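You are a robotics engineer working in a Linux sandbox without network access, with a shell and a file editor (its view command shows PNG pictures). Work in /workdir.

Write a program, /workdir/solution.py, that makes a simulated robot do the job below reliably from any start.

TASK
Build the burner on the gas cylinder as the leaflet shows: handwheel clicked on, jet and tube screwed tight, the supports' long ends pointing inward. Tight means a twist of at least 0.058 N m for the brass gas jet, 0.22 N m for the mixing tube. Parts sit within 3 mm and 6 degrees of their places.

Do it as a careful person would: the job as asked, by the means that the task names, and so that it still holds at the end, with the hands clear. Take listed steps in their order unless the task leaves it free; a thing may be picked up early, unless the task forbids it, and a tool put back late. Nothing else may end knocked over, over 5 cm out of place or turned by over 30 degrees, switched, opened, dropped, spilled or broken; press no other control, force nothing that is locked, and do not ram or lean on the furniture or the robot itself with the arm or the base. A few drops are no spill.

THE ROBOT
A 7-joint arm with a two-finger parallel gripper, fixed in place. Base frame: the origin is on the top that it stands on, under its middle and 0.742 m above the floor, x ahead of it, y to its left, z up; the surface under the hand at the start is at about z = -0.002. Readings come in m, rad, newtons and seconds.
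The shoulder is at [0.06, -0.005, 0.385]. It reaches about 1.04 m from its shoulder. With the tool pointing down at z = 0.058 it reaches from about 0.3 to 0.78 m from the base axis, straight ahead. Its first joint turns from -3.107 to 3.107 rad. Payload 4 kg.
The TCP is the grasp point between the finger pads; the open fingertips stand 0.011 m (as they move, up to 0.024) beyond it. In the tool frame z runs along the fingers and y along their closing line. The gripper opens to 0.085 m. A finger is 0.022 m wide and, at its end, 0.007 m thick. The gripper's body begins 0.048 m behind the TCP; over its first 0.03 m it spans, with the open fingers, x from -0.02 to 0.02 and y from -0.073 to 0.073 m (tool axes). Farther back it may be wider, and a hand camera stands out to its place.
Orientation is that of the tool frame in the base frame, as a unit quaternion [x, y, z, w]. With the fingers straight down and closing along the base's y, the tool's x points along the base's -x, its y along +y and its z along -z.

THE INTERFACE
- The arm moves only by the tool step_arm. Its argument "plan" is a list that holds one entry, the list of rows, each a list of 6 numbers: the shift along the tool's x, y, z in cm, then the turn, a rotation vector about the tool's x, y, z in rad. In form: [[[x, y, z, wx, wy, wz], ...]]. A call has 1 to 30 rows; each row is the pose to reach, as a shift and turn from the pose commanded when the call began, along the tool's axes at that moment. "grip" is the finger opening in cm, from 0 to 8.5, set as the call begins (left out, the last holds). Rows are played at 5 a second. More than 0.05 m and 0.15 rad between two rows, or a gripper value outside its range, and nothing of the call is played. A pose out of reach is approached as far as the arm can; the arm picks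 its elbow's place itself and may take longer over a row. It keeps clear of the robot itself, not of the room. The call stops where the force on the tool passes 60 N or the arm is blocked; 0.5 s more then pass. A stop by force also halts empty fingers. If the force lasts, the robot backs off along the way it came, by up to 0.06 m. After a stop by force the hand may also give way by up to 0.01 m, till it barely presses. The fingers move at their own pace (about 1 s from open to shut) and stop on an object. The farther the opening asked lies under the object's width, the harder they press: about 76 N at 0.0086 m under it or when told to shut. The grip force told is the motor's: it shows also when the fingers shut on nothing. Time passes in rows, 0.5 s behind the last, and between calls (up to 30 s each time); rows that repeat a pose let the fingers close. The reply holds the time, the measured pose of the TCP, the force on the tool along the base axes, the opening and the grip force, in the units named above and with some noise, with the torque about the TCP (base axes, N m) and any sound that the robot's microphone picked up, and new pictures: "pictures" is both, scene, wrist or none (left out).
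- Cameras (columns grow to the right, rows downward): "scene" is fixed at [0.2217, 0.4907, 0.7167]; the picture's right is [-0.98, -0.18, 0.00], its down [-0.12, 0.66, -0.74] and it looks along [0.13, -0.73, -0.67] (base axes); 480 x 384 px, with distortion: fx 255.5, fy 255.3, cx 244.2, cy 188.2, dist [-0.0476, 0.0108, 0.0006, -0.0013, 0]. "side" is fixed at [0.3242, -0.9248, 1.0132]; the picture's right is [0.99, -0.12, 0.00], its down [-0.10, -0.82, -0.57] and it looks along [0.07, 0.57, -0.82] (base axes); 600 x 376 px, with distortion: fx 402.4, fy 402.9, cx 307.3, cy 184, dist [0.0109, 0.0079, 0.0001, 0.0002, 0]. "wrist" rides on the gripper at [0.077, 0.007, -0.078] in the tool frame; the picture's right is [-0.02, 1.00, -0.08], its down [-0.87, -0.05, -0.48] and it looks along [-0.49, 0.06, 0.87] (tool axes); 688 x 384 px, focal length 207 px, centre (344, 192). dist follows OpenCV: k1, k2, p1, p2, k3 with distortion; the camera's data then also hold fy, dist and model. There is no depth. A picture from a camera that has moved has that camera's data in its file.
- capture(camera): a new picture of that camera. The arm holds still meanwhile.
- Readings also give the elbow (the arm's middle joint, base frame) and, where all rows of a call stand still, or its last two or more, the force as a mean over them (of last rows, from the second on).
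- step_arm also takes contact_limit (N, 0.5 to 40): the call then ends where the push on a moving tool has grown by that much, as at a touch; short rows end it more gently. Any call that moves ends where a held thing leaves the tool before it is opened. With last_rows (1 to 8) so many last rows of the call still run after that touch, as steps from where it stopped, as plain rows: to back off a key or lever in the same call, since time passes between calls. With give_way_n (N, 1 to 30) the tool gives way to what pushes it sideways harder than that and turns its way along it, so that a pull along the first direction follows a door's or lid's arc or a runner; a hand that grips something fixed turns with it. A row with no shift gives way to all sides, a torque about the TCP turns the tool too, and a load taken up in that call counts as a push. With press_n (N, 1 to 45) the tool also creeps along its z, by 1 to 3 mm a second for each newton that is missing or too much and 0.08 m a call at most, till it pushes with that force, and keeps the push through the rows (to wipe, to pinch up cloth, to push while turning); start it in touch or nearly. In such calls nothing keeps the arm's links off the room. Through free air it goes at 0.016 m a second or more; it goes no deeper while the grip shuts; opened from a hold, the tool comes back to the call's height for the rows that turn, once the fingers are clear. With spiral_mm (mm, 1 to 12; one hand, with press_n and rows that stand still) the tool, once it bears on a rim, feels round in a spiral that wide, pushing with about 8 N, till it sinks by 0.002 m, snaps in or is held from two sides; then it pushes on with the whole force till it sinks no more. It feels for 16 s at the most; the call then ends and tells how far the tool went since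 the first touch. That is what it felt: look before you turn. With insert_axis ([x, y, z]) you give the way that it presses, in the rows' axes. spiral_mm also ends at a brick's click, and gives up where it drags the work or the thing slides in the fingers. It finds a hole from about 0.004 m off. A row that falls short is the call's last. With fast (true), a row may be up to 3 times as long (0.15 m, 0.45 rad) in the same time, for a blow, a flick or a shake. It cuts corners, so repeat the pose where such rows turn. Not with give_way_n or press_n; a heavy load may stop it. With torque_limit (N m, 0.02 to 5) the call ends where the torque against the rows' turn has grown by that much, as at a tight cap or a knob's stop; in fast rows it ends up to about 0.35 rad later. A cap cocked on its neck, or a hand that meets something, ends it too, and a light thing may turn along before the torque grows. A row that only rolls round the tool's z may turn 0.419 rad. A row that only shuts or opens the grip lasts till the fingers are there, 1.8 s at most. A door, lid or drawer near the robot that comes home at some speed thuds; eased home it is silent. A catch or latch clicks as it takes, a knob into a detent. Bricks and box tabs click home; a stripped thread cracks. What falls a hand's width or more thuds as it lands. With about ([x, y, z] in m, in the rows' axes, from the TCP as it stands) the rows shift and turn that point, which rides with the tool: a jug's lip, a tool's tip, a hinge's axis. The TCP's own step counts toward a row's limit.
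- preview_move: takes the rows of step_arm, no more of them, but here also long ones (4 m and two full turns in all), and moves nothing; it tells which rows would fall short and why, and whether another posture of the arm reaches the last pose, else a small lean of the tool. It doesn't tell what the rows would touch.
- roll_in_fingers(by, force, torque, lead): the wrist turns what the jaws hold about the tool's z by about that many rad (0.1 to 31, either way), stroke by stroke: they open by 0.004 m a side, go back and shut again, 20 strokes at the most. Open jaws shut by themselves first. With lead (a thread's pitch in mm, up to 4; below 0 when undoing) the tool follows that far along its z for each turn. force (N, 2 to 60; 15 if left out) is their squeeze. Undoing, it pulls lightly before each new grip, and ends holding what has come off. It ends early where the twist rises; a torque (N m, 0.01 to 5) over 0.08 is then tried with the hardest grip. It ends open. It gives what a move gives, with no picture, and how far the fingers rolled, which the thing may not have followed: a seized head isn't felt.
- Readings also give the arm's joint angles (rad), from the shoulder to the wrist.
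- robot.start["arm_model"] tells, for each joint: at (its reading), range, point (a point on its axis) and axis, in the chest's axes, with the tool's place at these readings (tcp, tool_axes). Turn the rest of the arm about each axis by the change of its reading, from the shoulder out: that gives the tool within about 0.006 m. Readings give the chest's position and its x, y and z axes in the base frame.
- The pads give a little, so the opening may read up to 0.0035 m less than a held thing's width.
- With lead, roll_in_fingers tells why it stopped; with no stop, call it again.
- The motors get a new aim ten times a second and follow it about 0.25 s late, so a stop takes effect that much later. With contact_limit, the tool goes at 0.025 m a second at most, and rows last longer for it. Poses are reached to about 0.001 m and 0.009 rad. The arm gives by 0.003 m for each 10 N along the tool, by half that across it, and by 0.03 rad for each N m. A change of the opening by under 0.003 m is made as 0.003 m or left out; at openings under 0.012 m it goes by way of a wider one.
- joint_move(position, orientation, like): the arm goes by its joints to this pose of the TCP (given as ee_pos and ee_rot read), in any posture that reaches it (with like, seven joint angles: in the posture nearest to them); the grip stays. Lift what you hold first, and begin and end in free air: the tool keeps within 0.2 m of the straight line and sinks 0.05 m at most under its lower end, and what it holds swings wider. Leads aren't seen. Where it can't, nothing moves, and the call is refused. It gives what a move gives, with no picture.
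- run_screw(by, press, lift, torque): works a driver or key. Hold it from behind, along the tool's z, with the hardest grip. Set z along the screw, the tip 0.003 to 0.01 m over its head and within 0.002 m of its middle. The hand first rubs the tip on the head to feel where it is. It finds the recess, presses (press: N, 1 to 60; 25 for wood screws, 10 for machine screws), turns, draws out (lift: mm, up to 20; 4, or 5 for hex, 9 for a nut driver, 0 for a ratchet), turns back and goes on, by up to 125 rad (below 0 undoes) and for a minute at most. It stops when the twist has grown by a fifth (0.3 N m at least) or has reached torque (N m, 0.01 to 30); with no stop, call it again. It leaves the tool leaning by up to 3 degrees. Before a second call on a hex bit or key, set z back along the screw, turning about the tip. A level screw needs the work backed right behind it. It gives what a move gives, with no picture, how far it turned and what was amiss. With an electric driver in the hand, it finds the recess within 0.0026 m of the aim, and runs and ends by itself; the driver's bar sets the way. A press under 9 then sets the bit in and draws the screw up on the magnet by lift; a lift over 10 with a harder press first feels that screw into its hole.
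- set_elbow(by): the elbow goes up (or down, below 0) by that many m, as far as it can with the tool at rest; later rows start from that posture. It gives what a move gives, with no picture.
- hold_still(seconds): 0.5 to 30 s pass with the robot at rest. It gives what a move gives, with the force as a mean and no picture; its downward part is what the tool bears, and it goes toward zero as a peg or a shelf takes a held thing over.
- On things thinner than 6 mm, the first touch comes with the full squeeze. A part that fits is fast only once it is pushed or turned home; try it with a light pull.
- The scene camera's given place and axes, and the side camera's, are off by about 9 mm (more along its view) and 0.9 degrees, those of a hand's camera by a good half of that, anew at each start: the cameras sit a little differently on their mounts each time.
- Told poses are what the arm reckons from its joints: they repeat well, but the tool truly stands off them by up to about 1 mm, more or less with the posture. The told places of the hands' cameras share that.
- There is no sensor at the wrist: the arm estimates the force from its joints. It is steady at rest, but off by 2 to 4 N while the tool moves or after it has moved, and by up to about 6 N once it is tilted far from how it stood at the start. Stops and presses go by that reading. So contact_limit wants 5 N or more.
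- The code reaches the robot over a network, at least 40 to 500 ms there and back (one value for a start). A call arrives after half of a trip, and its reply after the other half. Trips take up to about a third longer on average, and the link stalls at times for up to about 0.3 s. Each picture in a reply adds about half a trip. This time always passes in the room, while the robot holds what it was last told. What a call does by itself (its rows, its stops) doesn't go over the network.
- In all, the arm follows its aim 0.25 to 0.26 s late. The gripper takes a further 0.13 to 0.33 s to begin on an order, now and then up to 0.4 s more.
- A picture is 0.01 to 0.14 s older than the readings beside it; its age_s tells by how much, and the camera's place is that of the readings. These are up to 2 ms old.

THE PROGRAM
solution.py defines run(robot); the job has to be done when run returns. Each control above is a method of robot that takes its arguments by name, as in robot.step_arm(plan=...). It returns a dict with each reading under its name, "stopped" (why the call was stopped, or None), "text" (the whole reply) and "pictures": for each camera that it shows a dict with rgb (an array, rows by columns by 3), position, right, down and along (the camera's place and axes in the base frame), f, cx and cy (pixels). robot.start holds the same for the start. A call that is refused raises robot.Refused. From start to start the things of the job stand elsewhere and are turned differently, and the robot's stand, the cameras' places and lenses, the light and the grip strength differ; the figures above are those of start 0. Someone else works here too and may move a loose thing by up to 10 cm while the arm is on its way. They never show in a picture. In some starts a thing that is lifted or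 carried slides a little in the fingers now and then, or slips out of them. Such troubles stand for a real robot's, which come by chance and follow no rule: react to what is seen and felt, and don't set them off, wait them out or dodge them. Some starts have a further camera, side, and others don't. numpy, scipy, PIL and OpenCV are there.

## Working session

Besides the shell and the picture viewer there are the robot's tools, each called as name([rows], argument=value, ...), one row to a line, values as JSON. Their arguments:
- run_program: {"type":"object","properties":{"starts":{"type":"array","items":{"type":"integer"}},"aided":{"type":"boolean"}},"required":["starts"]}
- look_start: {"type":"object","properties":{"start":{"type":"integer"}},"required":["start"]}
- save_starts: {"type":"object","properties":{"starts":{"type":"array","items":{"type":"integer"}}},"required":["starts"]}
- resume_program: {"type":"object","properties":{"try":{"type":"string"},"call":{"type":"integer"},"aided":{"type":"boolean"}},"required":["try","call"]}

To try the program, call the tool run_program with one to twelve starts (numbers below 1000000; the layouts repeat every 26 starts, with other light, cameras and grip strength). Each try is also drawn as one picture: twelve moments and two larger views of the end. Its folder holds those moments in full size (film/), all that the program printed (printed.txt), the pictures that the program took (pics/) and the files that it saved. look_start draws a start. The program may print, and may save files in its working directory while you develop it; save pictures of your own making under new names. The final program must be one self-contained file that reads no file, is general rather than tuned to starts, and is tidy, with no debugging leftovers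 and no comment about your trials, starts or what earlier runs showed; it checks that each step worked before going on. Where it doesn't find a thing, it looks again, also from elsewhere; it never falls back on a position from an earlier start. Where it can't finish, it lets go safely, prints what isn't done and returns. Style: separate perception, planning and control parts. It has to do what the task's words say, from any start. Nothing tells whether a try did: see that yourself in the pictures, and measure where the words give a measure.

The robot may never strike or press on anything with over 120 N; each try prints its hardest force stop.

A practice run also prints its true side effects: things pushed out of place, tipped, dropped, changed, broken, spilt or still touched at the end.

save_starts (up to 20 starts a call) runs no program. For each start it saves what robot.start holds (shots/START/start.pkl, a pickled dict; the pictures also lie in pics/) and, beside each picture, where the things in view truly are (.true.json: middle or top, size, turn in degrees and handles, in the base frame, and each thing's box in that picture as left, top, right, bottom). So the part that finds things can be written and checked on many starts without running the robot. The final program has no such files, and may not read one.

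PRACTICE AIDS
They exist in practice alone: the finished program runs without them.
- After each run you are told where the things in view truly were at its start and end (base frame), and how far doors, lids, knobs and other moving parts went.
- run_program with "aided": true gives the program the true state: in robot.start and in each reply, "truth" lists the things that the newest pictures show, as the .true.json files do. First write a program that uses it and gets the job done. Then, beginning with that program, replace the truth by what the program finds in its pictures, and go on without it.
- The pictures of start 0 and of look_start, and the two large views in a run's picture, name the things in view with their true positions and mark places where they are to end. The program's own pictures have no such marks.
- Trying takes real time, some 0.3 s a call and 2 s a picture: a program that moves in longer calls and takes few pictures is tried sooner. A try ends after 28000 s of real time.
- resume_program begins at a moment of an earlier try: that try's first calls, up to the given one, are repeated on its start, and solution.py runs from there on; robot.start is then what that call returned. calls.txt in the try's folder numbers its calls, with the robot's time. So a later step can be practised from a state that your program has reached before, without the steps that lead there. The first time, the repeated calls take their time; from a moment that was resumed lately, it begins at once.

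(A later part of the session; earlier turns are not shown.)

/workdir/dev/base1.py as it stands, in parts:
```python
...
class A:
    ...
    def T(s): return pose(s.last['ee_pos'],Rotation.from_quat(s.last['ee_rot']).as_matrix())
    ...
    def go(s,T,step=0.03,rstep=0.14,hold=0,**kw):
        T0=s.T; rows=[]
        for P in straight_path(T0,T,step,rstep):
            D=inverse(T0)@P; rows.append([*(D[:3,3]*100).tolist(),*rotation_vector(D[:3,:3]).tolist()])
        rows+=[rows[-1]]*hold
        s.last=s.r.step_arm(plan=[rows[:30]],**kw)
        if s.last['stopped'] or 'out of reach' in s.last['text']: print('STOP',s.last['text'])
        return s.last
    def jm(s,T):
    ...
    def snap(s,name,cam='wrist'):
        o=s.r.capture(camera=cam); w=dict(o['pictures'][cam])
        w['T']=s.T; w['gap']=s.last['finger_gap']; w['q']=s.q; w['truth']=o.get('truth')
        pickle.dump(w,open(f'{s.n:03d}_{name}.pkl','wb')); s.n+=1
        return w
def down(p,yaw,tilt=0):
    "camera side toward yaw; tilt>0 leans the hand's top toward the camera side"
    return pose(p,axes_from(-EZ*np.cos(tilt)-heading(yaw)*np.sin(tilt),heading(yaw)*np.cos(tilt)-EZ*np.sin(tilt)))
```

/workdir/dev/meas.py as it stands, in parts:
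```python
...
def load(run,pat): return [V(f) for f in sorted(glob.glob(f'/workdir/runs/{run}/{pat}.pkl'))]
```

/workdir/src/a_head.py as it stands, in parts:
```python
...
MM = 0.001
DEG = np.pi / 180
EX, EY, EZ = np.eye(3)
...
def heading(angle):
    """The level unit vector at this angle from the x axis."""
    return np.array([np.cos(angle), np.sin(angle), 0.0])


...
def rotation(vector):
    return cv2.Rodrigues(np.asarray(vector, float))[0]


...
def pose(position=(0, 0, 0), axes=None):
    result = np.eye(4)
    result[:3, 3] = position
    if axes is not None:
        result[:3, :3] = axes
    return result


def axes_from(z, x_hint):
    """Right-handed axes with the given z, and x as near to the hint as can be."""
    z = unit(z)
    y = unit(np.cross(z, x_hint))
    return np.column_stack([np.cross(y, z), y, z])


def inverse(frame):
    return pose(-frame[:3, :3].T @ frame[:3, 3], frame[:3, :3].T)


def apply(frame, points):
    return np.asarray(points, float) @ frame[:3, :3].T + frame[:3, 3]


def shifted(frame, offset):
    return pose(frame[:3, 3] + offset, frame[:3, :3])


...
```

```bash
cd /workdir && cat dev/base1.py dev/meas.py dev/mont.py solution.py
```

```text
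import pickle
np.set_printoptions(precision=4,suppress=True,linewidth=200)
class A:
    def __init__(s,robot):
        s.r=robot; s.last=robot.start; s.n=0
        s.k=Kinematics(robot.start)
        w=robot.start['pictures'].get('wrist') or robot.capture(camera='wrist')['pictures']['wrist']
        s.mount=inverse(s.T)@pose(w['position'],Rotation.from_matrix(np.array([w['right'],w['down'],w['along']]).T).as_matrix())
    @property
    def T(s): return pose(s.last['ee_pos'],Rotation.from_quat(s.last['ee_rot']).as_matrix())
    @property
    def q(s): return np.array(s.last['joint angles'])
    def go(s,T,step=0.03,rstep=0.14,hold=0,**kw):
        T0=s.T; rows=[]
        for P in straight_path(T0,T,step,rstep):
            D=inverse(T0)@P; rows.append([*(D[:3,3]*100).tolist(),*rotation_vector(D[:3,:3]).tolist()])
        rows+=[rows[-1]]*hold
        s.last=s.r.step_arm(plan=[rows[:30]],**kw)
        if s.last['stopped'] or 'out of reach' in s.last['text']: print('STOP',s.last['text'])
        return s.last
    def jm(s,T):
        qs=s.k.postures(T)
        if not qs: print('no posture',T[:3,3]); return False
        q=min(qs,key=lambda q:abs(q[4])+0.3*np.abs(q-s.q).max())
        t0=s.last['time']; dq=q-s.q
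        try: s.last=s.r.joint_move(position=T[:3,3].tolist(),orientation=Rotation.from_matrix(T[:3,:3]).as_quat().tolist(),like=q.tolist())
        except s.r.Refused as e:
            print('REFUSED',e); return False
        print('jm dt %.1f dq %.2f qerr %.3f'%(s.last['time']-t0,np.abs(dq).max(),np.abs(q-s.q).max()),np.r_[difference(T,s.T)]*1000,s.last['stopped'])
        return True
    def campose(s,c,t,down):
        a=unit(np.array(t)-c); r=unit(np.cross(down,a)); d=np.cross(a,r)
        return pose(c,np.array([r,d,a]).T)@inverse(s.mount)
    def snap(s,name,cam='wrist'):
        o=s.r.capture(camera=cam); w=dict(o['pictures'][cam])
        w['T']=s.T; w['gap']=s.last['finger_gap']; w['q']=s.q; w['truth']=o.get('truth')
        pickle.dump(w,open(f'{s.n:03d}_{name}.pkl','wb')); s.n+=1
        return w
def down(p,yaw,tilt=0):
    "camera side toward yaw; tilt>0 leans the hand's top toward the camera side"
    return pose(p,axes_from(-EZ*np.cos(tilt)-heading(yaw)*np.sin(tilt),heading(yaw)*np.cos(tilt)-EZ*np.sin(tilt)))
"dev tool: fit shape parameters and the camera correction to saved views"
import pickle,glob,sys
exec(open('/workdir/src/a_head.py').read()); exec(open('/workdir/src/b_solids.py').read())
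np.set_printoptions(precision=3,suppress=True,linewidth=200)
class V:
    corr=np.eye(4)
    def __init__(s,f):
        w=pickle.load(open(f,'rb')); s.w=w; s.name=f.split('/')[-1][:-4]
        s.told=pose(w['position'],Rotation.from_matrix(np.array([w['right'],w['down'],w['along']]).T).as_matrix())
        s.f=w['f']; s.c=np.array([w['cx'],w['cy']])-0.5; s.im=w['rgb'].astype(np.float32); s.gap=w['gap'] if w['gap'] is not None else 0.085
        g=cv2.GaussianBlur(s.im.max(2),(0,0),1)<42
        g[:190]=0
        l,n=ndimage.label(g); m=np.isin(l,[k for k in np.unique(l[-1]) if k])
        for poly in ([(218,208),(246,208),(248,250),(215,305),(165,285)],[(386,200),(415,200),(470,262),(420,290),(386,245)]):
            m=cv2.fillPoly(m.astype(np.uint8),[np.array(poly)],1)
        s.mask=cv2.dilate(m,np.ones((9,9)))>0
    @property
    def cam(s): return s.told@V.corr
    def proj(s,P,cam=None):
        c=apply(inverse(s.cam if cam is None else cam),P); return c[...,:2]/c[...,2:]*s.f+s.c
    def ray(s,uv):
        return s.cam[:3,3],unit(s.cam[:3,:3]@np.r_[(np.array(uv)-s.c)/s.f,1])
    def onz(s,uv,z):
        o,d=s.ray(uv); return o+d*(z-o[2])/d[2]
def tri(rs):
    A=0;b=0
    for o,d in rs:
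        M=np.eye(3)-np.outer(d,d);A=A+M;b=b+M@o
    return np.linalg.solve(A,b)
def search(v,uv,n,w):
    o=np.arange(-w-1,w+1.01,0.25); t=np.c_[-n[:,1],n[:,0]]
    prof=0
    for k in (-1,0,1):
        xy=(uv[:,None]+o[None,:,None]*n[:,None]+k*t[:,None]).astype(np.float32)
        prof=prof+cv2.remap(v.im,xy[...,0],xy[...,1],cv2.INTER_CUBIC)/3
    g=norm(ndimage.gaussian_filter1d(prof,2,axis=1,order=1))*4
    pk=(g[:,1:-1]>=g[:,:-2])&(g[:,1:-1]>g[:,2:])&(np.abs(o[1:-1])<=w)
    sc=pk*g[:,1:-1]/(g[:,1:-1]+25)*np.exp(-0.5*(o[1:-1]/(0.7*w))**2)
    i=sc.argmax(1)+1; r=np.arange(len(i)); a,b,c=g[r,i-1],g[r,i],g[r,i+1]
    d=o[i]+0.25*np.clip(0.5*(a-c)/(a-2*b+c-1e-9),-.5,.5)
    return d,np.where(sc.max(1)>0,b*b/(b*b+12**2),0)
def raw(solids,eye,sp):
    return [(apply(s.place,p),d@s.place[:3,:3].T) for s in solids for p,d in s.edges(apply(inverse(s.place),eye),sp)]
def fit(build,par,free,views,wins=(4,3,2,2,1.5,1.5,1.2,1.2),cam=False,sp=0.002,usemask=True,quiet=False):
    "build(par,view)->(Shape,pose)"
    par=dict(par)
    for w in wins:
        Js=[];rs=[];ws=[];per=[]
        for v in views:
            sh,T=build(par,v); eye=apply(inverse(T),v.cam[:3,3])
            e0=raw(sh.solids,eye,sp); P=np.vstack([e[0] for e in e0]); D=np.vstack([e[1] for e in e0])
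            ok=~sh.hides(P,eye); W=apply(T,P); uv=v.proj(W); tt=v.proj(W+D@T[:3,:3].T*1e-3)-uv
            ok&=(uv[:,0]>4)&(uv[:,0]<683)&(uv[:,1]>4)&(uv[:,1]<379)&(norm(tt)>0.25*v.f*1e-3/norm(W-v.cam[:3,3]))
            if usemask: ok&=~v.mask[np.clip(uv[:,1].astype(int),0,383),np.clip(uv[:,0].astype(int),0,687)]
            if hasattr(build,'keep'): ok&=build.keep(par,P)
            v.pts=uv[ok]
            if ok.sum()<3: continue
            tt=unit(tt[ok]); n=np.c_[tt[:,1],-tt[:,0]]; uv=uv[ok]
            d,wt=search(v,uv,n,w); J=[]
            for k in free:
                for h in (1e-4,-1e-4):
                    q=dict(par); q[k]+=h; s2,T2=build(q,v); e2=np.vstack([e[0] for e in raw(s2.solids,eye,sp)])
                    if len(e2)==len(P): break
                J.append(np.sum((v.proj(apply(T2,e2[ok]))-uv)*n,1)/h)
            for k in range(6 if cam else 0):
                e=np.eye(6)[k]*1e-4
                J.append(np.sum((v.proj(W[ok],v.cam@pose(e[:3]*MM,rotation(e[3:]*DEG)))-uv)*n,1)/1e-4)
            Js.append(np.array(J).T); rs.append(d); ws.append(wt); per.append(np.sqrt(np.sum(wt*d*d)/wt.sum()))
        J=np.vstack(Js); r=np.concatenate(rs); w0=np.concatenate(ws); x=np.zeros(J.shape[1])
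        for it in range(8):
            wt=w0/(1+((r-J@x)/(w*(0.6 if it<2 else 0.25)))**2)**2
            x=np.linalg.solve(J.T@(J*wt[:,None])+np.eye(len(x))*0.3,J.T@(wt*r))
        for k,dx in zip(free,x): par[k]+=dx
        if cam: V.corr=V.corr@pose(x[-6:-3]*MM,rotation(x[-3:]*DEG))
    if not quiet:
        print({k:round(float(par[k]),2) for k in free},'rms',np.array(per).round(2))
        if cam: print('cam',V.corr[:3,3]/MM,rotation_vector(V.corr[:3,:3])/DEG)
    return par
def show(views,size=(480,400),cols=4,out='/workdir/dev/v.png',pad=8):
    ims=[]
    for v in views:
        if not len(v.pts): continue
        lo,hi=v.pts.min(0)-pad,v.pts.max(0)+pad; z=min(size/(hi-lo)); c=(lo+hi)/2
        M=np.array([[z,0,size[0]/2-z*c[0]],[0,z,size[1]/2-z*c[1]]])
        im=cv2.warpAffine(v.w['rgb'][:,:,::-1],M,size,flags=cv2.INTER_CUBIC); im=(255*(im/255.)**0.75).astype(np.uint8)
        for p in v.pts@M[:,:2].T+M[:,2]: cv2.circle(im,tuple(np.round(p).astype(int)),1,(255,0,255),-1)
        cv2.putText(im,v.name,(3,14),0,0.5,(0,255,255),1); ims.append(im)
    while len(ims)%cols: ims.append(ims[0]*0)
    cv2.imwrite(out,np.vstack([np.hstack(ims[i:i+cols]) for i in range(0,len(ims),cols)]))
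def load(run,pat): return [V(f) for f in sorted(glob.glob(f'/workdir/runs/{run}/{pat}.pkl'))]
import sys,pickle,cv2,numpy as np
# usage: mont.py out cols scale crop(x0,y0,x1,y1 or -) files...
out,cols,sc,crop=sys.argv[1],int(sys.argv[2]),float(sys.argv[3]),sys.argv[4]
ims=[]
for f in sys.argv[5:]:
    c=crop
    if '@' in f: f,c=f.split('@')
    im=pickle.load(open(f,'rb'))['rgb'][:,:,::-1] if f.endswith('pkl') else cv2.imread(f)
    if c!='-':
        x0,y0,x1,y1=map(int,c.split(',')); im=im[y0:y1,x0:x1]
    im=cv2.resize(np.ascontiguousarray(im),None,fx=sc,fy=sc,interpolation=cv2.INTER_CUBIC if sc>1 else cv2.INTER_AREA)
    if ims and im.shape!=ims[0].shape: im=cv2.resize(im,ims[0].shape[1::-1])
    cv2.putText(im,f.split('/')[-1][:-4],(3,14),0,0.5,(0,255,255),1)
    ims.append(im)
while len(ims)%cols: ims.append(ims[0]*0)
cv2.imwrite(out,np.vstack([np.hstack(ims[i:i+cols]) for i in range(0,len(ims),cols)]))
"""Builds the picnic burner on its gas cylinder.

The file has five parts: geometry (small helpers and the shapes of the things), perception
(finding and measuring things with the wrist camera), planning (postures, clearances, grasps),
control (moving the arm) and the job itself. Lengths are in metres and angles in radians;
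poses are 4 x 4 matrices in the base frame unless their name says otherwise.
"""
import itertools

import cv2
import numpy as np
from scipy import ndimage
from scipy.spatial.transform import Rotation

# ======================================================================================
# Geometry
# ======================================================================================

MM = 0.001
DEG = np.pi / 180
EX, EY, EZ = np.eye(3)


def norm(v):
    return np.linalg.norm(v, axis=-1)


def unit(v):
    v = np.asarray(v, float)
    return v / np.maximum(norm(v), 1e-12)[..., None]


def wrap(angle):
    return (angle + np.pi) % (2 * np.pi) - np.pi


def heading(angle):
    """The level unit vector at this angle from the x axis."""
    return np.array([np.cos(angle), np.sin(angle), 0.0])


def azimuth(v):
    return np.arctan2(v[1], v[0])


def angle_between(a, b):
    return np.arccos(np.clip(unit(a) @ unit(b), -1, 1))


def rotation(vector):
    return cv2.Rodrigues(np.asarray(vector, float))[0]


def rotation_vector(matrix):
    return Rotation.from_matrix(matrix).as_rotvec()


def pose(position=(0, 0, 0), axes=None):
    result = np.eye(4)
    result[:3, 3] = position
    if axes is not None:
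        result[:3, :3] = axes
    return result


def axes_from(z, x_hint):
    """Right-handed axes with the given z, and x as near to the hint as can be."""
    z = unit(z)
    y = unit(np.cross(z, x_hint))
    return np.column_stack([np.cross(y, z), y, z])


def inverse(frame):
    return pose(-frame[:3, :3].T @ frame[:3, 3], frame[:3, :3].T)


def apply(frame, points):
    return np.asarray(points, float) @ frame[:3, :3].T + frame[:3, 3]


def shifted(frame, offset):
    return pose(frame[:3, 3] + offset, frame[:3, :3])


def turned(frame, vector, about=None):
    """The frame turned by a rotation vector about a point (its own origin if left out)."""
    about = frame[:3, 3] if about is None else about
    turn = rotation(vector)
    return pose(about + turn @ (frame[:3, 3] - about), turn @ frame[:3, :3])


def difference(start, end):
    """The shift and the rotation vector that lead from one pose to another."""
    return end[:3, 3] - start[:3, 3], rotation_vector(end[:3, :3] @ start[:3, :3].T)


def straight_path(start, end, step, turn_step):
    """Evenly spaced poses after start, up to and including end."""
    shift, turn = difference(start, end)
    count = int(np.ceil(max(norm(shift) / step, norm(turn) / turn_step, 1)))
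    return [shifted(turned(start, turn * k / count), shift * k / count) for k in range(1, count + 1)]


class Kinematics:
    """The arm's chain, built from the model that the robot reports."""

    def __init__(self, start):
        model = start["arm_model"]
        chest = np.array(start["chest position"])
        self.rest = np.array(model["at"])
        self.low, self.high = np.array(model["range"]).T
        self.points = np.array(model["point"]) + chest
        self.axes = unit(model["axis"])
        tool_axes = Rotation.from_matrix(np.array(model["tool_axes"]).T).as_matrix()
        self.tool = pose(np.array(model["tcp"]) + chest, tool_axes)
        self.shoulder = self.points[1]
        self.upper_arm = norm(self.points[3] - self.points[1])
        self.forearm = norm(self.points[5] - self.points[3])
        self.hand = norm(self.tool[:3, 3] - self.points[5])

    def chain(self, joints):
        """The tool's pose, and a point on each joint's axis with its direction."""
        turn, shift = np.eye(3), np.zeros(3)
        points, axes = np.empty((7, 3)), np.empty((7, 3))
        for k in range(7):
            points[k], axes[k] = turn @ self.points[k] + shift, turn @ self.axes[k]
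            turn = turn @ rotation(self.axes[k] * (joints[k] - self.rest[k]))
            shift = points[k] - turn @ self.points[k]
        return pose(shift, turn) @ self.tool, points, axes

    def solve(self, target, seed, free=(1, 1, 1, 1, 1, 1, 1)):
        """The joint angles near the seed that reach the target, or None."""
        joints = np.array(seed, float)
        for _ in range(25):
            tool, points, axes = self.chain(joints)
            shift, turn = difference(tool, target)
            error = np.r_[shift, 0.3 * turn]
            if norm(error) < 0.3 * MM:
                return joints
            jacobian = np.vstack([np.cross(axes, tool[:3, 3] - points).T, 0.3 * axes.T]) * free
            step = jacobian.T @ np.linalg.solve(jacobian @ jacobian.T + 1e-5 * np.eye(6), error)
            joints += step * min(1.0, 0.5 / np.abs(step).max())
        return None

    def margin(self, joints):
        """How far the joints are from the nearest end of their ranges."""
        return min((joints - self.low).min(), (self.high - joints).min())

    def elbow_angle(self, target):
        """The bend of the elbow that the target asks for, or None beyond its range."""
        reach = norm(target[:3, 3] - self.hand * target[:3, 2] - self.shoulder)
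        cosine = (reach ** 2 - self.upper_arm ** 2 - self.forearm ** 2) / (2 * self.upper_arm * self.forearm)
        return np.arccos(cosine) if np.cos(self.high[3] - 0.04) < cosine < np.cos(0.35) else None

    def postures(self, target):
        """The elbow-up postures that reach the target, one for each way the wrist can bend."""
        elbow = self.elbow_angle(target)
        if elbow is None:
            return []
        wrist = target[:3, 3] - self.hand * target[:3, 2] - self.shoulder
        lean = np.arctan2(norm(wrist[:2]), wrist[2]) - np.arctan2(
            self.forearm * np.sin(elbow), self.upper_arm + self.forearm * np.cos(elbow))
        found = []
        for side in (1, -1):
            joints = np.array([azimuth(wrist), lean, 0, elbow, 0, 0, 0])
            tool, _, axes = self.chain(joints)
            hinge = side * unit(np.cross(tool[:3, 2], target[:3, 2]))
            joints[4] = np.arctan2(np.cross(axes[5], hinge) @ axes[4], axes[5] @ hinge)
            joints[5] = side * angle_between(tool[:3, 2], target[:3, 2])
            tool, _, axes = self.chain(joints)
            joints[6] = difference(tool, target)[1] @ axes[6]
            joints = self.solve(target, joints, free=(1, 1, 0, 1, 1, 1, 1))
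            if joints is not None and self.margin(wrap(joints)) > 0.03:
                found.append(wrap(joints))
        return found

import pickle
np.set_printoptions(precision=4,suppress=True,linewidth=200)
class A:
    def __init__(s,robot):
        s.r=robot; s.last=robot.start; s.n=0
        s.k=Kinematics(robot.start)
        w=robot.start['pictures'].get('wrist') or robot.capture(camera='wrist')['pictures']['wrist']
        s.mount=inverse(s.T)@pose(w['position'],Rotation.from_matrix(np.array([w['right'],w['down'],w['along']]).T).as_matrix())
    @property
    def T(s): return pose(s.last['ee_pos'],Rotation.from_quat(s.last['ee_rot']).as_matrix())
    @property
    def q(s): return np.array(s.last['joint angles'])
    def go(s,T,step=0.03,rstep=0.14,hold=0,**kw):
        T0=s.T; rows=[]
        for P in straight_path(T0,T,step,rstep):
            D=inverse(T0)@P; rows.append([*(D[:3,3]*100).tolist(),*rotation_vector(D[:3,:3]).tolist()])
        rows+=[rows[-1]]*hold
        s.last=s.r.step_arm(plan=[rows[:30]],**kw)
        if s.last['stopped'] or 'out of reach' in s.last['text']: print('STOP',s.last['text'])
        return s.last
    def jm(s,T):
        qs=s.k.postures(T)
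        if not qs: print('no posture',T[:3,3]); return False
        q=min(qs,key=lambda q:abs(q[4])+0.3*np.abs(q-s.q).max())
        t0=s.last['time']; dq=q-s.q
        try: s.last=s.r.joint_move(position=T[:3,3].tolist(),orientation=Rotation.from_matrix(T[:3,:3]).as_quat().tolist(),like=q.tolist())
        except s.r.Refused as e:
            print('REFUSED',e); return False
        return True
    def campose(s,c,t,down):
        a=unit(np.array(t)-c); r=unit(np.cross(down,a)); d=np.cross(a,r)
        return pose(c,np.array([r,d,a]).T)@inverse(s.mount)
    def snap(s,name,cam='wrist'):
        o=s.r.capture(camera=cam); w=dict(o['pictures'][cam])
        w['T']=s.T; w['gap']=s.last['finger_gap']; w['q']=s.q; w['truth']=o.get('truth')
        pickle.dump(w,open(f'{s.n:03d}_{name}.pkl','wb')); s.n+=1
        return w
def down(p,yaw,tilt=0):
    "camera side toward yaw; tilt>0 leans the hand's top toward the camera side"
    return pose(p,axes_from(-EZ*np.cos(tilt)-heading(yaw)*np.sin(tilt),heading(yaw)*np.cos(tilt)-EZ*np.sin(tilt)))
def run(robot):
    a=A(robot)
    tr={}
    def snap(n):
        w=a.snap(n)
        for t in w['truth'] or []: tr[t['name']]=np.array(t['centre'])
    snap('pan')
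    sg=-np.sign(a.q[6])
    for k in range(3):
        a.last=robot.step_arm(plan=[[[0,0,0,0,0,float(-sg*np.pi/2*i/4)] for i in (1,2,3,4,4)]])
        snap('pan')
    pts=np.array([tr[k] for k in ('wind shield','brass burner head','black burner cap','red handwheel','brass gas jet','mixing tube') if k in tr])
    c=pts.mean(0)
    for t in (tr.get('pan support',c),tr.get('brass gas jet',c),tr.get('mixing tube',c),c):
        az=azimuth(t); r=np.clip(norm(t[:2])-0.1,0.33,0.62)
        a.jm(down(heading(az)*r+EZ*0.33,az,-20*DEG if r>0.4 else 0)); snap('mid')
```

```bash
cd /workdir && head -c 4500 dev/survey.txt; ls runs/005_start0 runs/006_start0; cat start0/pics/000_wrist.json | head -40; cat shots/0/*.true.json | head -80
```

```text
== 0 [0.4512, -0.0873, 0.4401] [-0.001, 1.0, 0.0, 0.0] [('scene', (384, 480), 255.5), ('wrist', (384, 688), 206.6), ('side', (376, 600), 402.4)]
    black burner c [0.39, -0.586, 0.007] [0.056, 0.056, 0.016] 8.0 0 [-0.002, 0.015] 
    brass burner h [0.506, -0.12, 0.012] [0.056, 0.056, 0.027] 146.0 0 [-0.002, 0.025] 
    brass gas jet  [0.559, -0.481, 0.005] [0.014, 0.014, 0.017] 48.0 90 [-0.002, 0.012] 
    leaflet        [0.447, 0.156, 0.128] [0.41, 0.188, 0.259] -59.0 0 [-0.002, 0.257] 
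    mixing tube    [0.672, -0.496, 0.012] [0.031, 0.029, 0.053] -152.0 94 [-0.005, 0.029] 
    pan support    [0.281, -0.108, 0.064] [0.072, 0.006, 0.106] -42.0 3 [0.009, 0.12] 
    pan support    [0.32, -0.065, 0.064] [0.072, 0.006, 0.106] -42.0 3 [0.009, 0.12] 
    pan support    [0.359, -0.022, 0.064] [0.072, 0.006, 0.106] -42.0 3 [0.009, 0.12] 
    red handwheel  [0.351, -0.469, 0.026] [0.033, 0.031, 0.024] 151.0 90 [0.01, 0.041] 
    slotted block  [0.327, -0.072, 0.018] [0.101, 0.164, 0.039] -42.0 0 [-0.002, 0.037] 
    wind shield    [0.615, -0.287, 0.011] [0.126, 0.126, 0.025] -41.0 0 [-0.002, 0.024] 
== 1 [0.4567, 0.0566, 0.4414] [0.0, 1.0, 0.0, 0.001] [('scene', (384, 480), 242.7), ('wrist', (384, 688), 197.3), ('side', (376, 600), 488.8)]
    black burner c [0.502, -0.103, 0.007] [0.054, 0.054, 0.016] 29.0 0 [-0.001, 0.015] 
    brass burner h [0.361, -0.1, 0.012] [0.054, 0.054, 0.026] -51.0 0 [-0.001, 0.025] 
    brass gas jet  [0.494, -0.032, 0.006] [0.014, 0.013, 0.017] -113.0 90 [-0.001, 0.012] 
    mixing tube    [0.471, 0.309, 0.012] [0.03, 0.028, 0.051] 9.0 94 [-0.004, 0.028] 
    pan support    [0.554, 0.493, 0.063] [0.069, 0.006, 0.103] -142.0 3 [0.009, 0.116] 
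    pan support    [0.589, 0.449, 0.063] [0.069, 0.006, 0.103] -142.0 3 [0.009, 0.116] 
    pan support    [0.623, 0.405, 0.063] [0.069, 0.006, 0.103] -142.0 3 [0.009, 0.116] 
    parts board    [0.381, 0.057, 0.011] [0.14, 0.06, 0.024] -119.0 0 [-0.001, 0.023] 
    red handwheel  [0.369, 0.007, 0.025] [0.032, 0.03, 0.023] 62.0 90 [0.01, 0.04] 
    wind shield    [0.328, 0.254, 0.011] [0.121, 0.121, 0.024] -52.0 0 [-0.001, 0.023] 
== 2 [0.3824, -0.2238, 0.4902] [0.001, 1.0, 0.0, 0.0] [('scene', (384, 480), 171.0), ('wrist', (384, 688), 170.4), ('side', (376, 600), 507.7)]
    black burner c [0.205, -0.189, 0.0] [0.057, 0.057, 0.017] 91.0 0 [-0.008, 0.009] 
    brass burner h [0.176, -0.327, 0.006] [0.057, 0.057, 0.027] -17.0 0 [-0.008, 0.019] 
    brass gas jet  [0.445, -0.298, -0.001] [0.015, 0.014, 0.018] 33.0 90 [-0.008, 0.006] 
    mixing tube    [0.485, -0.118, 0.006] [0.031, 0.03, 0.054] -125.0 94 [-0.011, 0.023] 
    pan support    [0.293, -0.673, 0.059] [0.072, 0.006, 0.108] 92.0 3 [0.003, 0.115] 
    pan support    [0.351, -0.671, 0.059] [0.072, 0.006, 0.108] 92.0 3 [0.003, 0.115] 
    pan support    [0.41, -0.669, 0.059] [0.072, 0.006, 0.108] 92.0 3 [0.003, 0.115] 
    red handwheel  [0.548, -0.248, 0.019] [0.033, 0.032, 0.024] -83.0 90 [0.004, 0.035] 
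    wind shield    [0.31, 0.019, 0.005] [0.127, 0.127, 0.025] 3.0 0 [-0.008, 0.017] 
== 3 [0.3013, 0.3473, 0.4322] [0.0, 1.0, 0.0, 0.0] [('scene', (384, 480), 222.4), ('wrist', (384, 688), 207.4), ('side', (376, 600), 495.3)]
    black burner c [0.643, 0.518, 0.001] [0.057, 0.057, 0.017] -140.0 0 [-0.007, 0.01] 
    brass burner h [0.56, 0.317, 0.007] [0.057, 0.057, 0.028] 143.0 0 [-0.007, 0.021] 
    brass gas jet  [0.589, 0.194, 0.0] [0.015, 0.014, 0.018] -146.0 90 [-0.007, 0.007] 
    mixing tube    [0.63, 0.373, 0.007] [0.032, 0.03, 0.054] 18.0 94 [-0.01, 0.024] 
    pan support    [-0.005, 0.292, 0.061] [0.073, 0.006, 0.109] -11.0 3 [0.004, 0.117] 
    pan support    [0.006, 0.35, 0.061] [0.073, 0.006, 0.109] -11.0 3 [0.004, 0.117] 
    pan support    [0.017, 0.409, 0.061] [0.073, 0.006, 0.109] -11.0 3 [0.004, 0.117] 
    red handwheel  [0.467, 0.218, 0.021] [0.034, 0.032, 0.025] 166.0 90 [0.005, 0.037] 
    wind shield    [0.373, 0.484, 0.006] [0.129, 0.129, 0.026] 163.0 0 [-0.007, 0.019] 
== 4 [0.2506, -0.3857, 0.4538] [-0.001, 1.0, 0.0, 0.0] [('scene', (384, 480), 208.2), ('wrist', (384, 688), 169.9), ('side', (376, 600), 498.4)]
    black burner c [0.903, -0.166, 0.003] [0.054, 0.054, 0.016] -14.0 0 [-0.005, 0.011] 
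    brass burner h [0.486, -0.259, 0.008] [0.054, 0.054, 0.026] -165.0 0 [-0.005, 0.021] 
    brass gas jet  [0.406, -0.408, 0.002] [0.014, 0.013, 0.017] -2.0 90 [-0.005, 0.008] 
    mixing tube    [0.282, -0.201, 0.008] [0.03, 0.028, 0.051] -34.0 94 [-0.008, 0.024] 
    pan sruns/005_start0:
000_valve.pkl
001_valve.pkl
002_valve.pkl
003_valve.pkl
004_valve.pkl
005_valve.pkl
006_sp.pkl
007_sp.pkl
008_sp.pkl
009_sp.pkl
010_wheel.pkl
011_wheel.pkl
012_wheel.pkl
013_cap.pkl
014_jet.pkl
015_jet.pkl
016_jet.pkl
017_tube.pkl
018_tube.pkl
019_tube.pkl
020_shield.pkl
021_head.pkl
022_sup.pkl
023_sup.pkl
calls.txt
film
film.png
pics
printed.txt
solution.py

runs/006_start0:
000_hx.pkl
001_hy.pkl
002_hz.pkl
003_g.pkl
004_g.pkl
005_g.pkl
006_g.pkl
007_gw.pkl
008_gw.pkl
009_gw.pkl
010_gw.pkl
011_gw.pkl
012_gw.pkl
013_gw.pkl
014_valve.pkl
015_valve.pkl
016_valve.pkl
017_valve.pkl
018_valve.pkl
019_valve.pkl
020_valve.pkl
021_valve.pkl
022_valve.pkl
023_valve.pkl
024_valve.pkl
025_valve.pkl
026_valve.pkl
027_valve.pkl
028_sup.pkl
029_sup.pkl
030_sup.pkl
031_sup.pkl
032_sup.pkl
033_head.pkl
034_head.pkl
035_head.pkl
036_shield.pkl
037_shield.pkl
038_shield.pkl
039_cap.pkl
040_cap.pkl
041_cap.pkl
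042_tube.pkl
043_tube.pkl
044_tube.pkl
calls.txt
film
film.png
pics
printed.txt
solution.py
{"position": [0.3752, -0.0803, 0.5196], "right": [0.0144, 0.9967, 0.0797], "down": [0.8729, -0.0514, 0.4852], "along": [0.4877, 0.0626, -0.8707], "f": 206.6, "cx": 344.0, "cy": 192.0, "age_s": 0.027}cat: 'shots/0/*.true.json': No such file or directory
```

View /workdir/start0/pics/000_wrist.png

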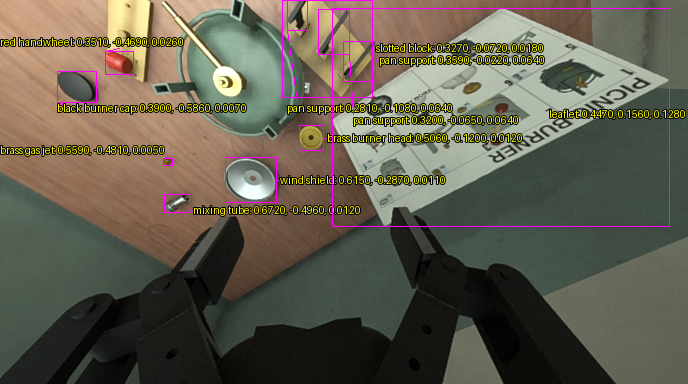

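View /workdir/start0/pics/000_side.png

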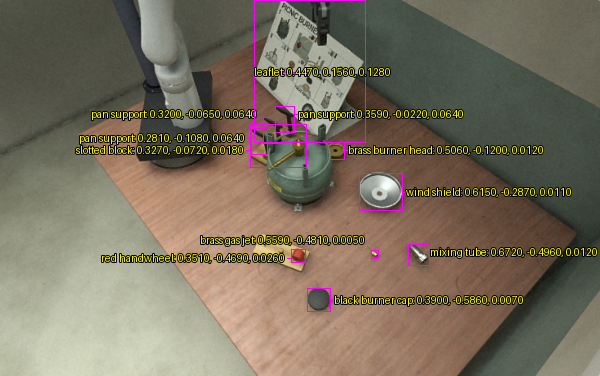

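```bash
cd /workdir && ls shots/0 shots/0/pics; python -c "
import json
for t in json.load(open('shots/0/pics/000_wrist.true.json')): print(t)
" ; cat dev/m3.py | head -40
```

```text
shots/0:
pics
start.pkl

shots/0/pics:
000_scene.json
000_scene.png
000_scene.true.json
000_side.json
000_side.png
000_side.true.json
000_wrist.json
000_wrist.png
000_wrist.true.json
time_s
things
from meas import *
import copy
V.corr=np.load('corr0.npy')
out=[]
al=load('006_start0','0[1-4]*')
M=np.mean([inverse(v.w['T'])@v.told for v in al],0); print('mount',M[:3,3]/MM,np.std([(inverse(v.w['T'])@v.told)[:3,3] for v in al],0)/MM)
def pads(p,v):
    g=v.gap/MM/2
    return Shape(Prism(rectangle(-p['xm'],p['xp'],g+p['yo']+p['yg'],g+p['th']+p['yo']+p['yg']),p['tip']-37,p['tip']),Prism(rectangle(-p['xm'],p['xp'],-g-p['th']+p['yo']-p['yg'],-g+p['yo']-p['yg']),p['tip']-37,p['tip'])),v.told@inverse(M)
pads.keep=lambda p,P:P[:,2]/MM>p['tip']-30
Z=-1.8
def lying(p,pitch=0): return pose(np.array([p['x'],p['y'],p['z']])*MM,axes_from(heading(p['yaw']*DEG)*np.cos(pitch)+EZ*np.sin(pitch),EZ))
def standing(p): return pose(np.array([p['x'],p['y'],p['z']])*MM)
def do(b,p,vs,sh,fixed=(),sp=0.001,first=('x','y','yaw')):
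    p=fit(b,p,[k for k in first if k in p],vs,wins=(3,2,2),sp=sp,quiet=True)
    p=fit(b,p,[k for k in p if k not in fixed],vs,wins=(2,2,1.5,1.5,1.2,1.2),sp=sp)
    out.extend(copy.copy(vs[i]) for i in sh)
do(lambda p,v:(Shape(Turned([(0,12),(p['b'],12),(p['b'],0),(p['r'],0),(p['r'],p['h1']),(p['r2'],p['h2']),(p['r3'],p['h']),(0,p['h'])],smooth=(1,5))),lying(p)@pose(-EZ*0.012)),
   dict(x=351,y=-469,z=26,yaw=61,b=4.2,r=16,h1=13,r2=15,h2=21,r3=11,h=24),load('005_start0','01[012]*')+load('006_start0','04[01]*'),(0,1,3))
do(lambda p,v:(Shape(Turned([(0,8),(3.3,8),(3.3,0),(p['r'],0),(p['r'],p['h1']),(p['r2'],p['h2']),(p['r3'],p['h']),(0,p['h'])],smooth=(1,))),lying(p)@pose(-EZ*0.0087)),
   dict(x=559,y=-481,z=5,yaw=-42,r=7,h1=9,r2=6.8,h2=14,r3=2.5,h=17.4),load('005_start0','01[456]*'),(0,1,2))
do(lambda p,v:(Shape(Turned([(p['b0'],0),(p['r'],0),(p['r'],p['h1']),(p['r2'],p['h1']),(p['r3'],p['h']),(p['b'],p['h'])])),lying(p,p['pi']*DEG)@pose(-EZ*0.0265)),
   dict(x=672,y=-496,z=12,yaw=118,pi=-4,b0=8,r=15,h1=10,r2=11.8,r3=11.8,b=9,h=53),load('006_start0','04[234]*')+load('005_start0','014*'),(0,1,2,3))
do(lambda p,v:(Shape(Turned([(12,0),(p['r0'],0),(p['r0'],p['h0']),(p['r'],p['h1']),(p['r'],p['h']),(p['ri'],p['h']),(p['ri'],p['hi']),(p['b'],p['hi']),(p['b'],15),(12,15)])),standing(p)),
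   dict(x=506,y=-120,z=Z,r0=17,h0=12,h1=14,r=28,h=27,ri=21,hi=21,b=6),load('006_start0','03[345]*')+load('005_start0','020*'),(1,3),fixed=('z',),sp=0.002)
do(lambda p,v:(Shape(Turned([(0,0),(20,0),(20,p['h1']),(p['r'],p['h1']),(p['r'],p['h2']),(p['r2'],p['h']),(0,p['h'])])),standing(p)),
   dict(x=390,y=-586,z=Z,h1=5,r=28,h2=15,r2=26.5,h=16.4),load('006_start0','*cap')+load('005_start0','013*'),(1,3),fixed=('z','h2','r2','h'),sp=0.002)
do(lambda p,v:(Shape(Turned([(p['b'],0),(22,0),(p['r'],p['h1']),(p['r'],p['h']),(p['ri'],p['h']),(p['ri'],p['hi']),(p['rf'],p['hf']),(p['b'],p['hf'])])),standing(p)),
   dict(x=615,y=-287,z=Z,b=8,h1=11,r=63,h=25.2,ri=59,hi=15,rf=22,hf=3),load('006_start0','*shield')+load('005_start0','020*'),(0,2),fixed=('z',),sp=0.003)
def sup(p,v):
    side=pose(axes=axes_from(-EY,EX))
    S=Shape(Prism(rectangle(-p['w'],p['w'],-85,-p['d']),-p['t'],p['t'],side,plain=(0,2)),Prism([(-p['L'],0),(-p['L'],-p['e']),(-p['k'],-p['d']),(p['k2'],-p['d']),(p['S'],-p['e2']),(p['S'],0)],-p['t'],p['t'],side))
    return S,pose(np.array([p['x'],p['y'],p['z']])*MM,rotation(EZ*p['yaw']*DEG)@rotation(np.array([p['ro'],p['pi'],0])*DEG))
vs=load('006_start0','*sup')+load('006_start0','021*')
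c=np.array([359,-22,0])+heading(-42*DEG)*(16-2.8)
do(sup,dict(x=c[0],y=c[1],z=117.5,yaw=-42,pi=-3,ro=0,w=7,d=12,t=3,L=52,e=6,k=35,k2=10,S=20,e2=6),vs,(0,2,3,4,5),sp=0.003)
show(out,size=(320,280),cols=6,pad=4)
```

```bash
cd /workdir && cat > dev/x1.py <<'EOF'
V0=pose((0.38314,-0.21629,0.1823),rotation(EZ*-145.2*DEG))
def run(robot):
    a=A(robot)
    def say(n): print('##',n,a.last['text'].replace('\n',' | '))
    def loc(n): print('  @',n,apply(inverse(V0),a.T[:3,3])/MM,'F',a.last['contact_force'],'gap',a.last['finger_gap'],a.last['finger_force'],a.last['stopped'])
    def grip(g): a.last=robot.step_arm(plan=[[[0]*6]],grip=g); 
    up=lambda T,h: shifted(T,EZ*h)
    # wheel
    G=down(np.array([.351,-.469,.026+.012]),61*DEG)
    a.jm(up(G,.25)); grip(5.5); a.go(G); grip(2.0); say('wheel grip'); a.snap('w'); a.go(up(G,.25)); a.snap('w')
    P=down(apply(V0,np.array([110.3+12+8,0,-21.07+12])*MM),-145.2*DEG)
    a.jm(up(P,.1)); a.go(P); a.go(P); a.snap('w'); loc('pre')
    a.last=robot.step_arm(plan=[[[0]*6]*15],press_n=8,insert_axis=[-1,0,0]); say('press8'); loc('8'); a.snap('w')
    a.last=robot.step_arm(plan=[[[0]*6]*10],press_n=20,insert_axis=[-1,0,0]); say('press20'); loc('20')
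    a.last=robot.step_arm(plan=[[[0]*6]*10],press_n=40,insert_axis=[-1,0,0]); say('press40'); loc('40'); a.snap('w')
    a.go(a.T@pose(EX*.006),step=.002); loc('back')
    grip(5.5); a.snap('w'); a.go(up(a.T,.05)); a.snap('w'); a.go(up(a.T,.1))
    # jet
    J=pose((.559,-.481,.005),axes_from(heading(-42*DEG),EZ))
    ph=38*DEG
    z=-EZ*np.cos(ph)-J[:3,2]*np.sin(ph)
    G=pose(J[:3,3]-z*.021+EZ*.003,axes_from(z,J[:3,2]))
    a.jm(up(G,.25)); grip(3.5); a.go(up(G,.03)); a.snap('j'); a.go(G,contact_limit=10); say('jet down'); grip(0.5); say('jet grip'); a.snap('j'); a.go(up(G,.3)); a.snap('j')
    H=inverse(G)@J; print('H',H)
    pickle.dump(H,open('H.pk','wb'))
EOF
cat src/a_head.py src/k_kin.py dev/base1.py dev/x1.py > solution.py
```

```text
(no output)
```

run_program(starts=[0], aided=true)

```text
start 0: the program ran to its end; ended at 61 s after 30 calls; force stops 0; side effects: none; picture: runs/009_start0/film.png
truly, at the start (base frame, m): wind shield middle [0.615, -0.287, 0.011], turned -41.0 degrees; brass burner head middle [0.506, -0.12, 0.012], turned 146.0 degrees; black burner cap middle [0.39, -0.586, 0.007], turned 8.0 degrees; pan support middle [0.281, -0.108, 0.064], turned -42.0 degrees; pan support middle [0.32, -0.065, 0.064], turned -42.0 degrees; pan support middle [0.359, -0.022, 0.064], turned -42.0 degrees; red handwheel middle [0.351, -0.469, 0.026], turned 151.0 degrees; brass gas jet middle [0.559, -0.481, 0.005], turned 48.0 degrees; mixing tube middle [0.672, -0.496, 0.012], turned -152.0 degrees; leaflet middle [0.447, 0.156, 0.128], turned -59.0 degrees; slotted block middle [0.327, -0.072, 0.018], turned -42.0 degrees
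truly, at the end (base frame, m): wind shield middle [0.615, -0.287, 0.011], turned -41.0 degrees; brass burner head middle [0.506, -0.12, 0.012], turned 146.0 degrees; black burner cap middle [0.39, -0.586, 0.007], turned 8.0 degrees; pan support middle [0.281, -0.108, 0.064], turned -42.0 degrees; pan support middle [0.32, -0.065, 0.064], turned -42.0 degrees; pan support middle [0.359, -0.022, 0.064], turned -42.0 degrees; red handwheel middle [0.294, -0.278, 0.161], turned -55.0 degrees; brass gas jet middle [0.559, -0.481, 0.005], turned 48.0 degrees; mixing tube middle [0.672, -0.496, 0.012], turned -152.0 degrees; parts board middle [0.305, -0.446, 0.011], turned -29.0 degrees; slotted block middle [0.327, -0.072, 0.018], turned -42.0 degrees

chest axes: [[1.0, 0.0, 0.0], [0.0, 1.0, 0.0], [0.0, 0.0, 1.0]]
STOP time: 58.0
ee_pos: [0.483, -0.4176, 0.1428]
ee_rot: [0.76, -0.604, -0.222, -0.087]
contact_force: [2.8, 2.8, -2.8]
torque: [-0.3, 0.54, 0.37]
finger_gap: 0.0352
finger_force: 0.0
joint angles: [-0.838, 1.501, -0.154, 0.066, 0.04, 2.044, -0.545]
elbow: [0.3369, -0.3151, 0.4149]
out of reach, approached as far as the arm can: row 1 (row 1: joint 4, 6 at its end (1 is at the shoulder); short by 0.027 m and 0.105 rad)
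joints allow a turn about the tool's z of: [2.443, -3.491]
chest position: [0.0, -0.0001, 0.3848]
chest axes: [[1.0, 0.0, 0.0], [0.0, 1.0, 0.0], [0.0, 0.0, 1.0]]
## jet down time: 58.0 | ee_pos: [0.483, -0.4176, 0.1428] | ee_rot: [0.76, -0.604, -0.222, -0.087] | contact_force: [2.8, 2.8, -2.8] | torque: [-0.3, 0.54, 0.37] | finger_gap: 0.0352 | finger_force: 0.0 | joint angles: [-0.838, 1.501, -0.154, 0.066, 0.04, 2.044, -0.545] | elbow: [0.3369, -0.3151, 0.4149] | out of reach, approached as far as the arm can: row 1 (row 1: joint 4, 6 at its end (1 is at the shoulder); short by 0.027 m and 0.105 rad) | joints allow a turn about the tool's z of: [2.443, -3.491] | chest position: [0.0, -0.0001, 0.3848] | chest axes: [[1.0, 0.0, 0.0], [0.0, 1.0, 0.0], [0.0, 0.0, 1.0]]
## jet grip time: 59.4 | ee_pos: [0.483, -0.4176, 0.1428] | ee_rot: [0.76, -0.604, -0.222, -0.087] | contact_force: [2.9, 2.8, -2.9] | mean force: [2.76, 2.78, -2.88] | torque: [-0.28, 0.59, 0.42] | finger_gap: 0.004 | finger_force: 0.2 | joint angles: [-0.838, 1.501, -0.154, 0.066, 0.04, 2.044, -0.545] | elbow: [0.3369, -0.3151, 0.4149] | joints allow a turn about the tool's z of: [2.443, -3.491] | chest position: [0.0, -0.0001, 0.3848] | chest axes: [[1.0, 0.0, 0.0], [0.0, 1.0, 0.0], [0.0, 0.0, 1.0]]
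STOP time: 60.3
ee_pos: [0.483, -0.4176, 0.1428]
ee_rot: [0.76, -0.604, -0.222, -0.087]
contact_force: [2.8, 2.7, -2.8]
torque: [-0.3, 0.55, 0.37]
finger_gap: 0.004
finger_force: 0.1
joint angles: [-0.838, 1.501, -0.154, 0.066, 0.04, 2.044, -0.545]
elbow: [0.3369, -0.3151, 0.4149]
out of reach, approached as far as the arm can: row 1 (row 1: joint 4, 6 at its end (1 is at the shoulder); short by 0.027 m and 0.07 rad)
joints allow a turn about the tool's z of: [2.443, -3.491]
chest position: [0.0, -0.0001, 0.3848]
chest axes: [[1.0, 0.0, 0.0], [0.0, 1.0, 0.0], [0.0, 0.0, 1.0]]
H [[-0.6157 -0.      0.788   0.0018]
 [ 0.      1.     -0.     -0.    ]
 [-0.788   0.     -0.6157  0.0234]
 [ 0.      0.      0.      1.    ]]
```

```bash
cd /workdir && cat > dev/pp.sh <<'EOF'
#!/bin/bash
sed -E 's/\| (ee_rot|joint angles|elbow|chest position|chest axes|joints allow a turn about the tool.s z of): [^|]*//g' "$1" | grep -vE '^(ee_rot|joint angles|elbow|chest|joints allow|torque|finger_|contact_force|ee_pos)' | cut -c1-${2:-700}
EOF
chmod +x dev/pp.sh; dev/pp.sh runs/009_start0/printed.txt | head -20; cat runs/009_start0/calls.txt | cut -c1-150; python dev/mont.py dev/v.png 4 1.4 170,20,510,300 runs/009_start0/00[0-6]*.pkl
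```

```text
jm dt 14.9 dq 4.93 qerr 0.019 [ 0.     -0.3    -0.2    -3.7532  2.4313 -1.3041] None
## wheel grip time: 20.7 | ee_pos: [0.3509, -0.4678, 0.0386] | contact_force: [1.4, 1.6, 0.1] | mean force: [1.01, 1.87, -0.45] | torque: [-0.21, 0.24, 0.18] | finger_gap: 0.0324 | finger_force: 75.8 
jm dt 11.5 dq 3.68 qerr 0.028 [ 0.4557 -0.346   0.07   -1.9089 -0.5982  0.0659] None
  @ pre [129.8699   0.355   -8.3   ] F [0.6, 0.5, -0.6] gap 0.0324 75.5 None
## press8 time: 40.7 | ee_pos: [0.2928, -0.2788, 0.1731] | contact_force: [-8.0, -3.0, -1.1] | mean force: [-5.27, -1.14, -1.13] | torque: [-0.36, -0.03, 0.13] | finger_gap: 0.0324 | finger_force: 76.0 
  @ 8 [109.8579  -0.2282  -9.2   ] F [-8.0, -3.0, -1.1] gap 0.0324 76.0 None
## press20 time: 43.4 | ee_pos: [0.2936, -0.2781, 0.1738] | contact_force: [-17.9, -9.5, -0.9] | mean force: [-16.62, -8.52, -1.17] | torque: [-0.35, 0.23, 0.27] | finger_gap: 0.0324 | finger_force: 75.8 | heard: snap
  @ 20 [108.8015  -0.3465  -8.5   ] F [-17.9, -9.5, -0.9] gap 0.0324 75.8 None
## press40 time: 46.0 | ee_pos: [0.2937, -0.278, 0.1738] | contact_force: [-33.3, -20.2, 0.1] | mean force: [-32.59, -19.91, -0.15] | torque: [-0.46, 0.25, 0.39] | finger_gap: 0.0328 | finger_force: 76.2 
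  @ 40 [108.6623  -0.3715  -8.5   ] F [-33.3, -20.2, 0.1] gap 0.0328 76.2 None
  @ back [108.6052  -0.4536  -8.4   ] F [-24.0, -13.7, -0.1] gap 0.0328 75.9 None
no posture [ 0.5686 -0.4897  0.2745]
STOP time: 57.1
out of reach, approached as far as the arm can: row 11 (row 11: joint 4, 6 at its end (1 is at the shoulder); short by 0.026 m and 0.105 rad)
STOP time: 58.0
out of reach, approached as far as the arm can: row 1 (row 1: joint 4, 6 at its end (1 is at the shoulder); short by 0.027 m and 0.105 rad)
## jet down time: 58.0 | ee_pos: [0.483, -0.4176, 0.1428] | contact_force: [2.8, 2.8, -2.8] | torque: [-0.3, 0.54, 0.37] | finger_gap: 0.0352 | finger_force: 0.0 | out of reach, approached as far as the arm can: row 1 (row 1: joint 4, 6 at its end (1 is at the shoulder); short by 0.027 m and 0.105 rad) 
## jet grip time: 59.4 | ee_pos: [0.483, -0.4176, 0.1428] | contact_force: [2.9, 2.8, -2.9] | mean force: [2.76, 2.78, -2.88] | torque: [-0.28, 0.59, 0.42] | finger_gap: 0.004 | finger_force: 0.2 
STOP time: 60.3
out of reach, approached as far as the arm can: row 1 (row 1: joint 4, 6 at its end (1 is at the shoulder); short by 0.027 m and 0.07 rad)
1 14.9 s joint_move
2 16.5 s step_arm
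3 18.9 s step_arm
4 20.7 s step_arm
5 20.8 s capture
6 23.2 s step_arm
7 23.3 s capture
8 34.7 s joint_move
9 36.1 s step_arm
10 36.9 s step_arm
11 37.0 s capture
12 40.7 s step_arm
13 40.8 s capture
14 43.4 s step_arm
15 46.0 s step_arm
16 46.1 s capture
17 47.6 s step_arm
18 49.4 s step_arm
19 49.5 s capture
20 50.7 s step_arm
21 50.8 s capture
22 52.2 s step_arm
23 53.6 s step_arm
24 57.1 s step_arm
25 57.2 s capture
26 58.0 s step_arm
27 59.4 s step_arm
28 59.5 s capture
29 60.3 s step_arm
30 60.4 s capture
```

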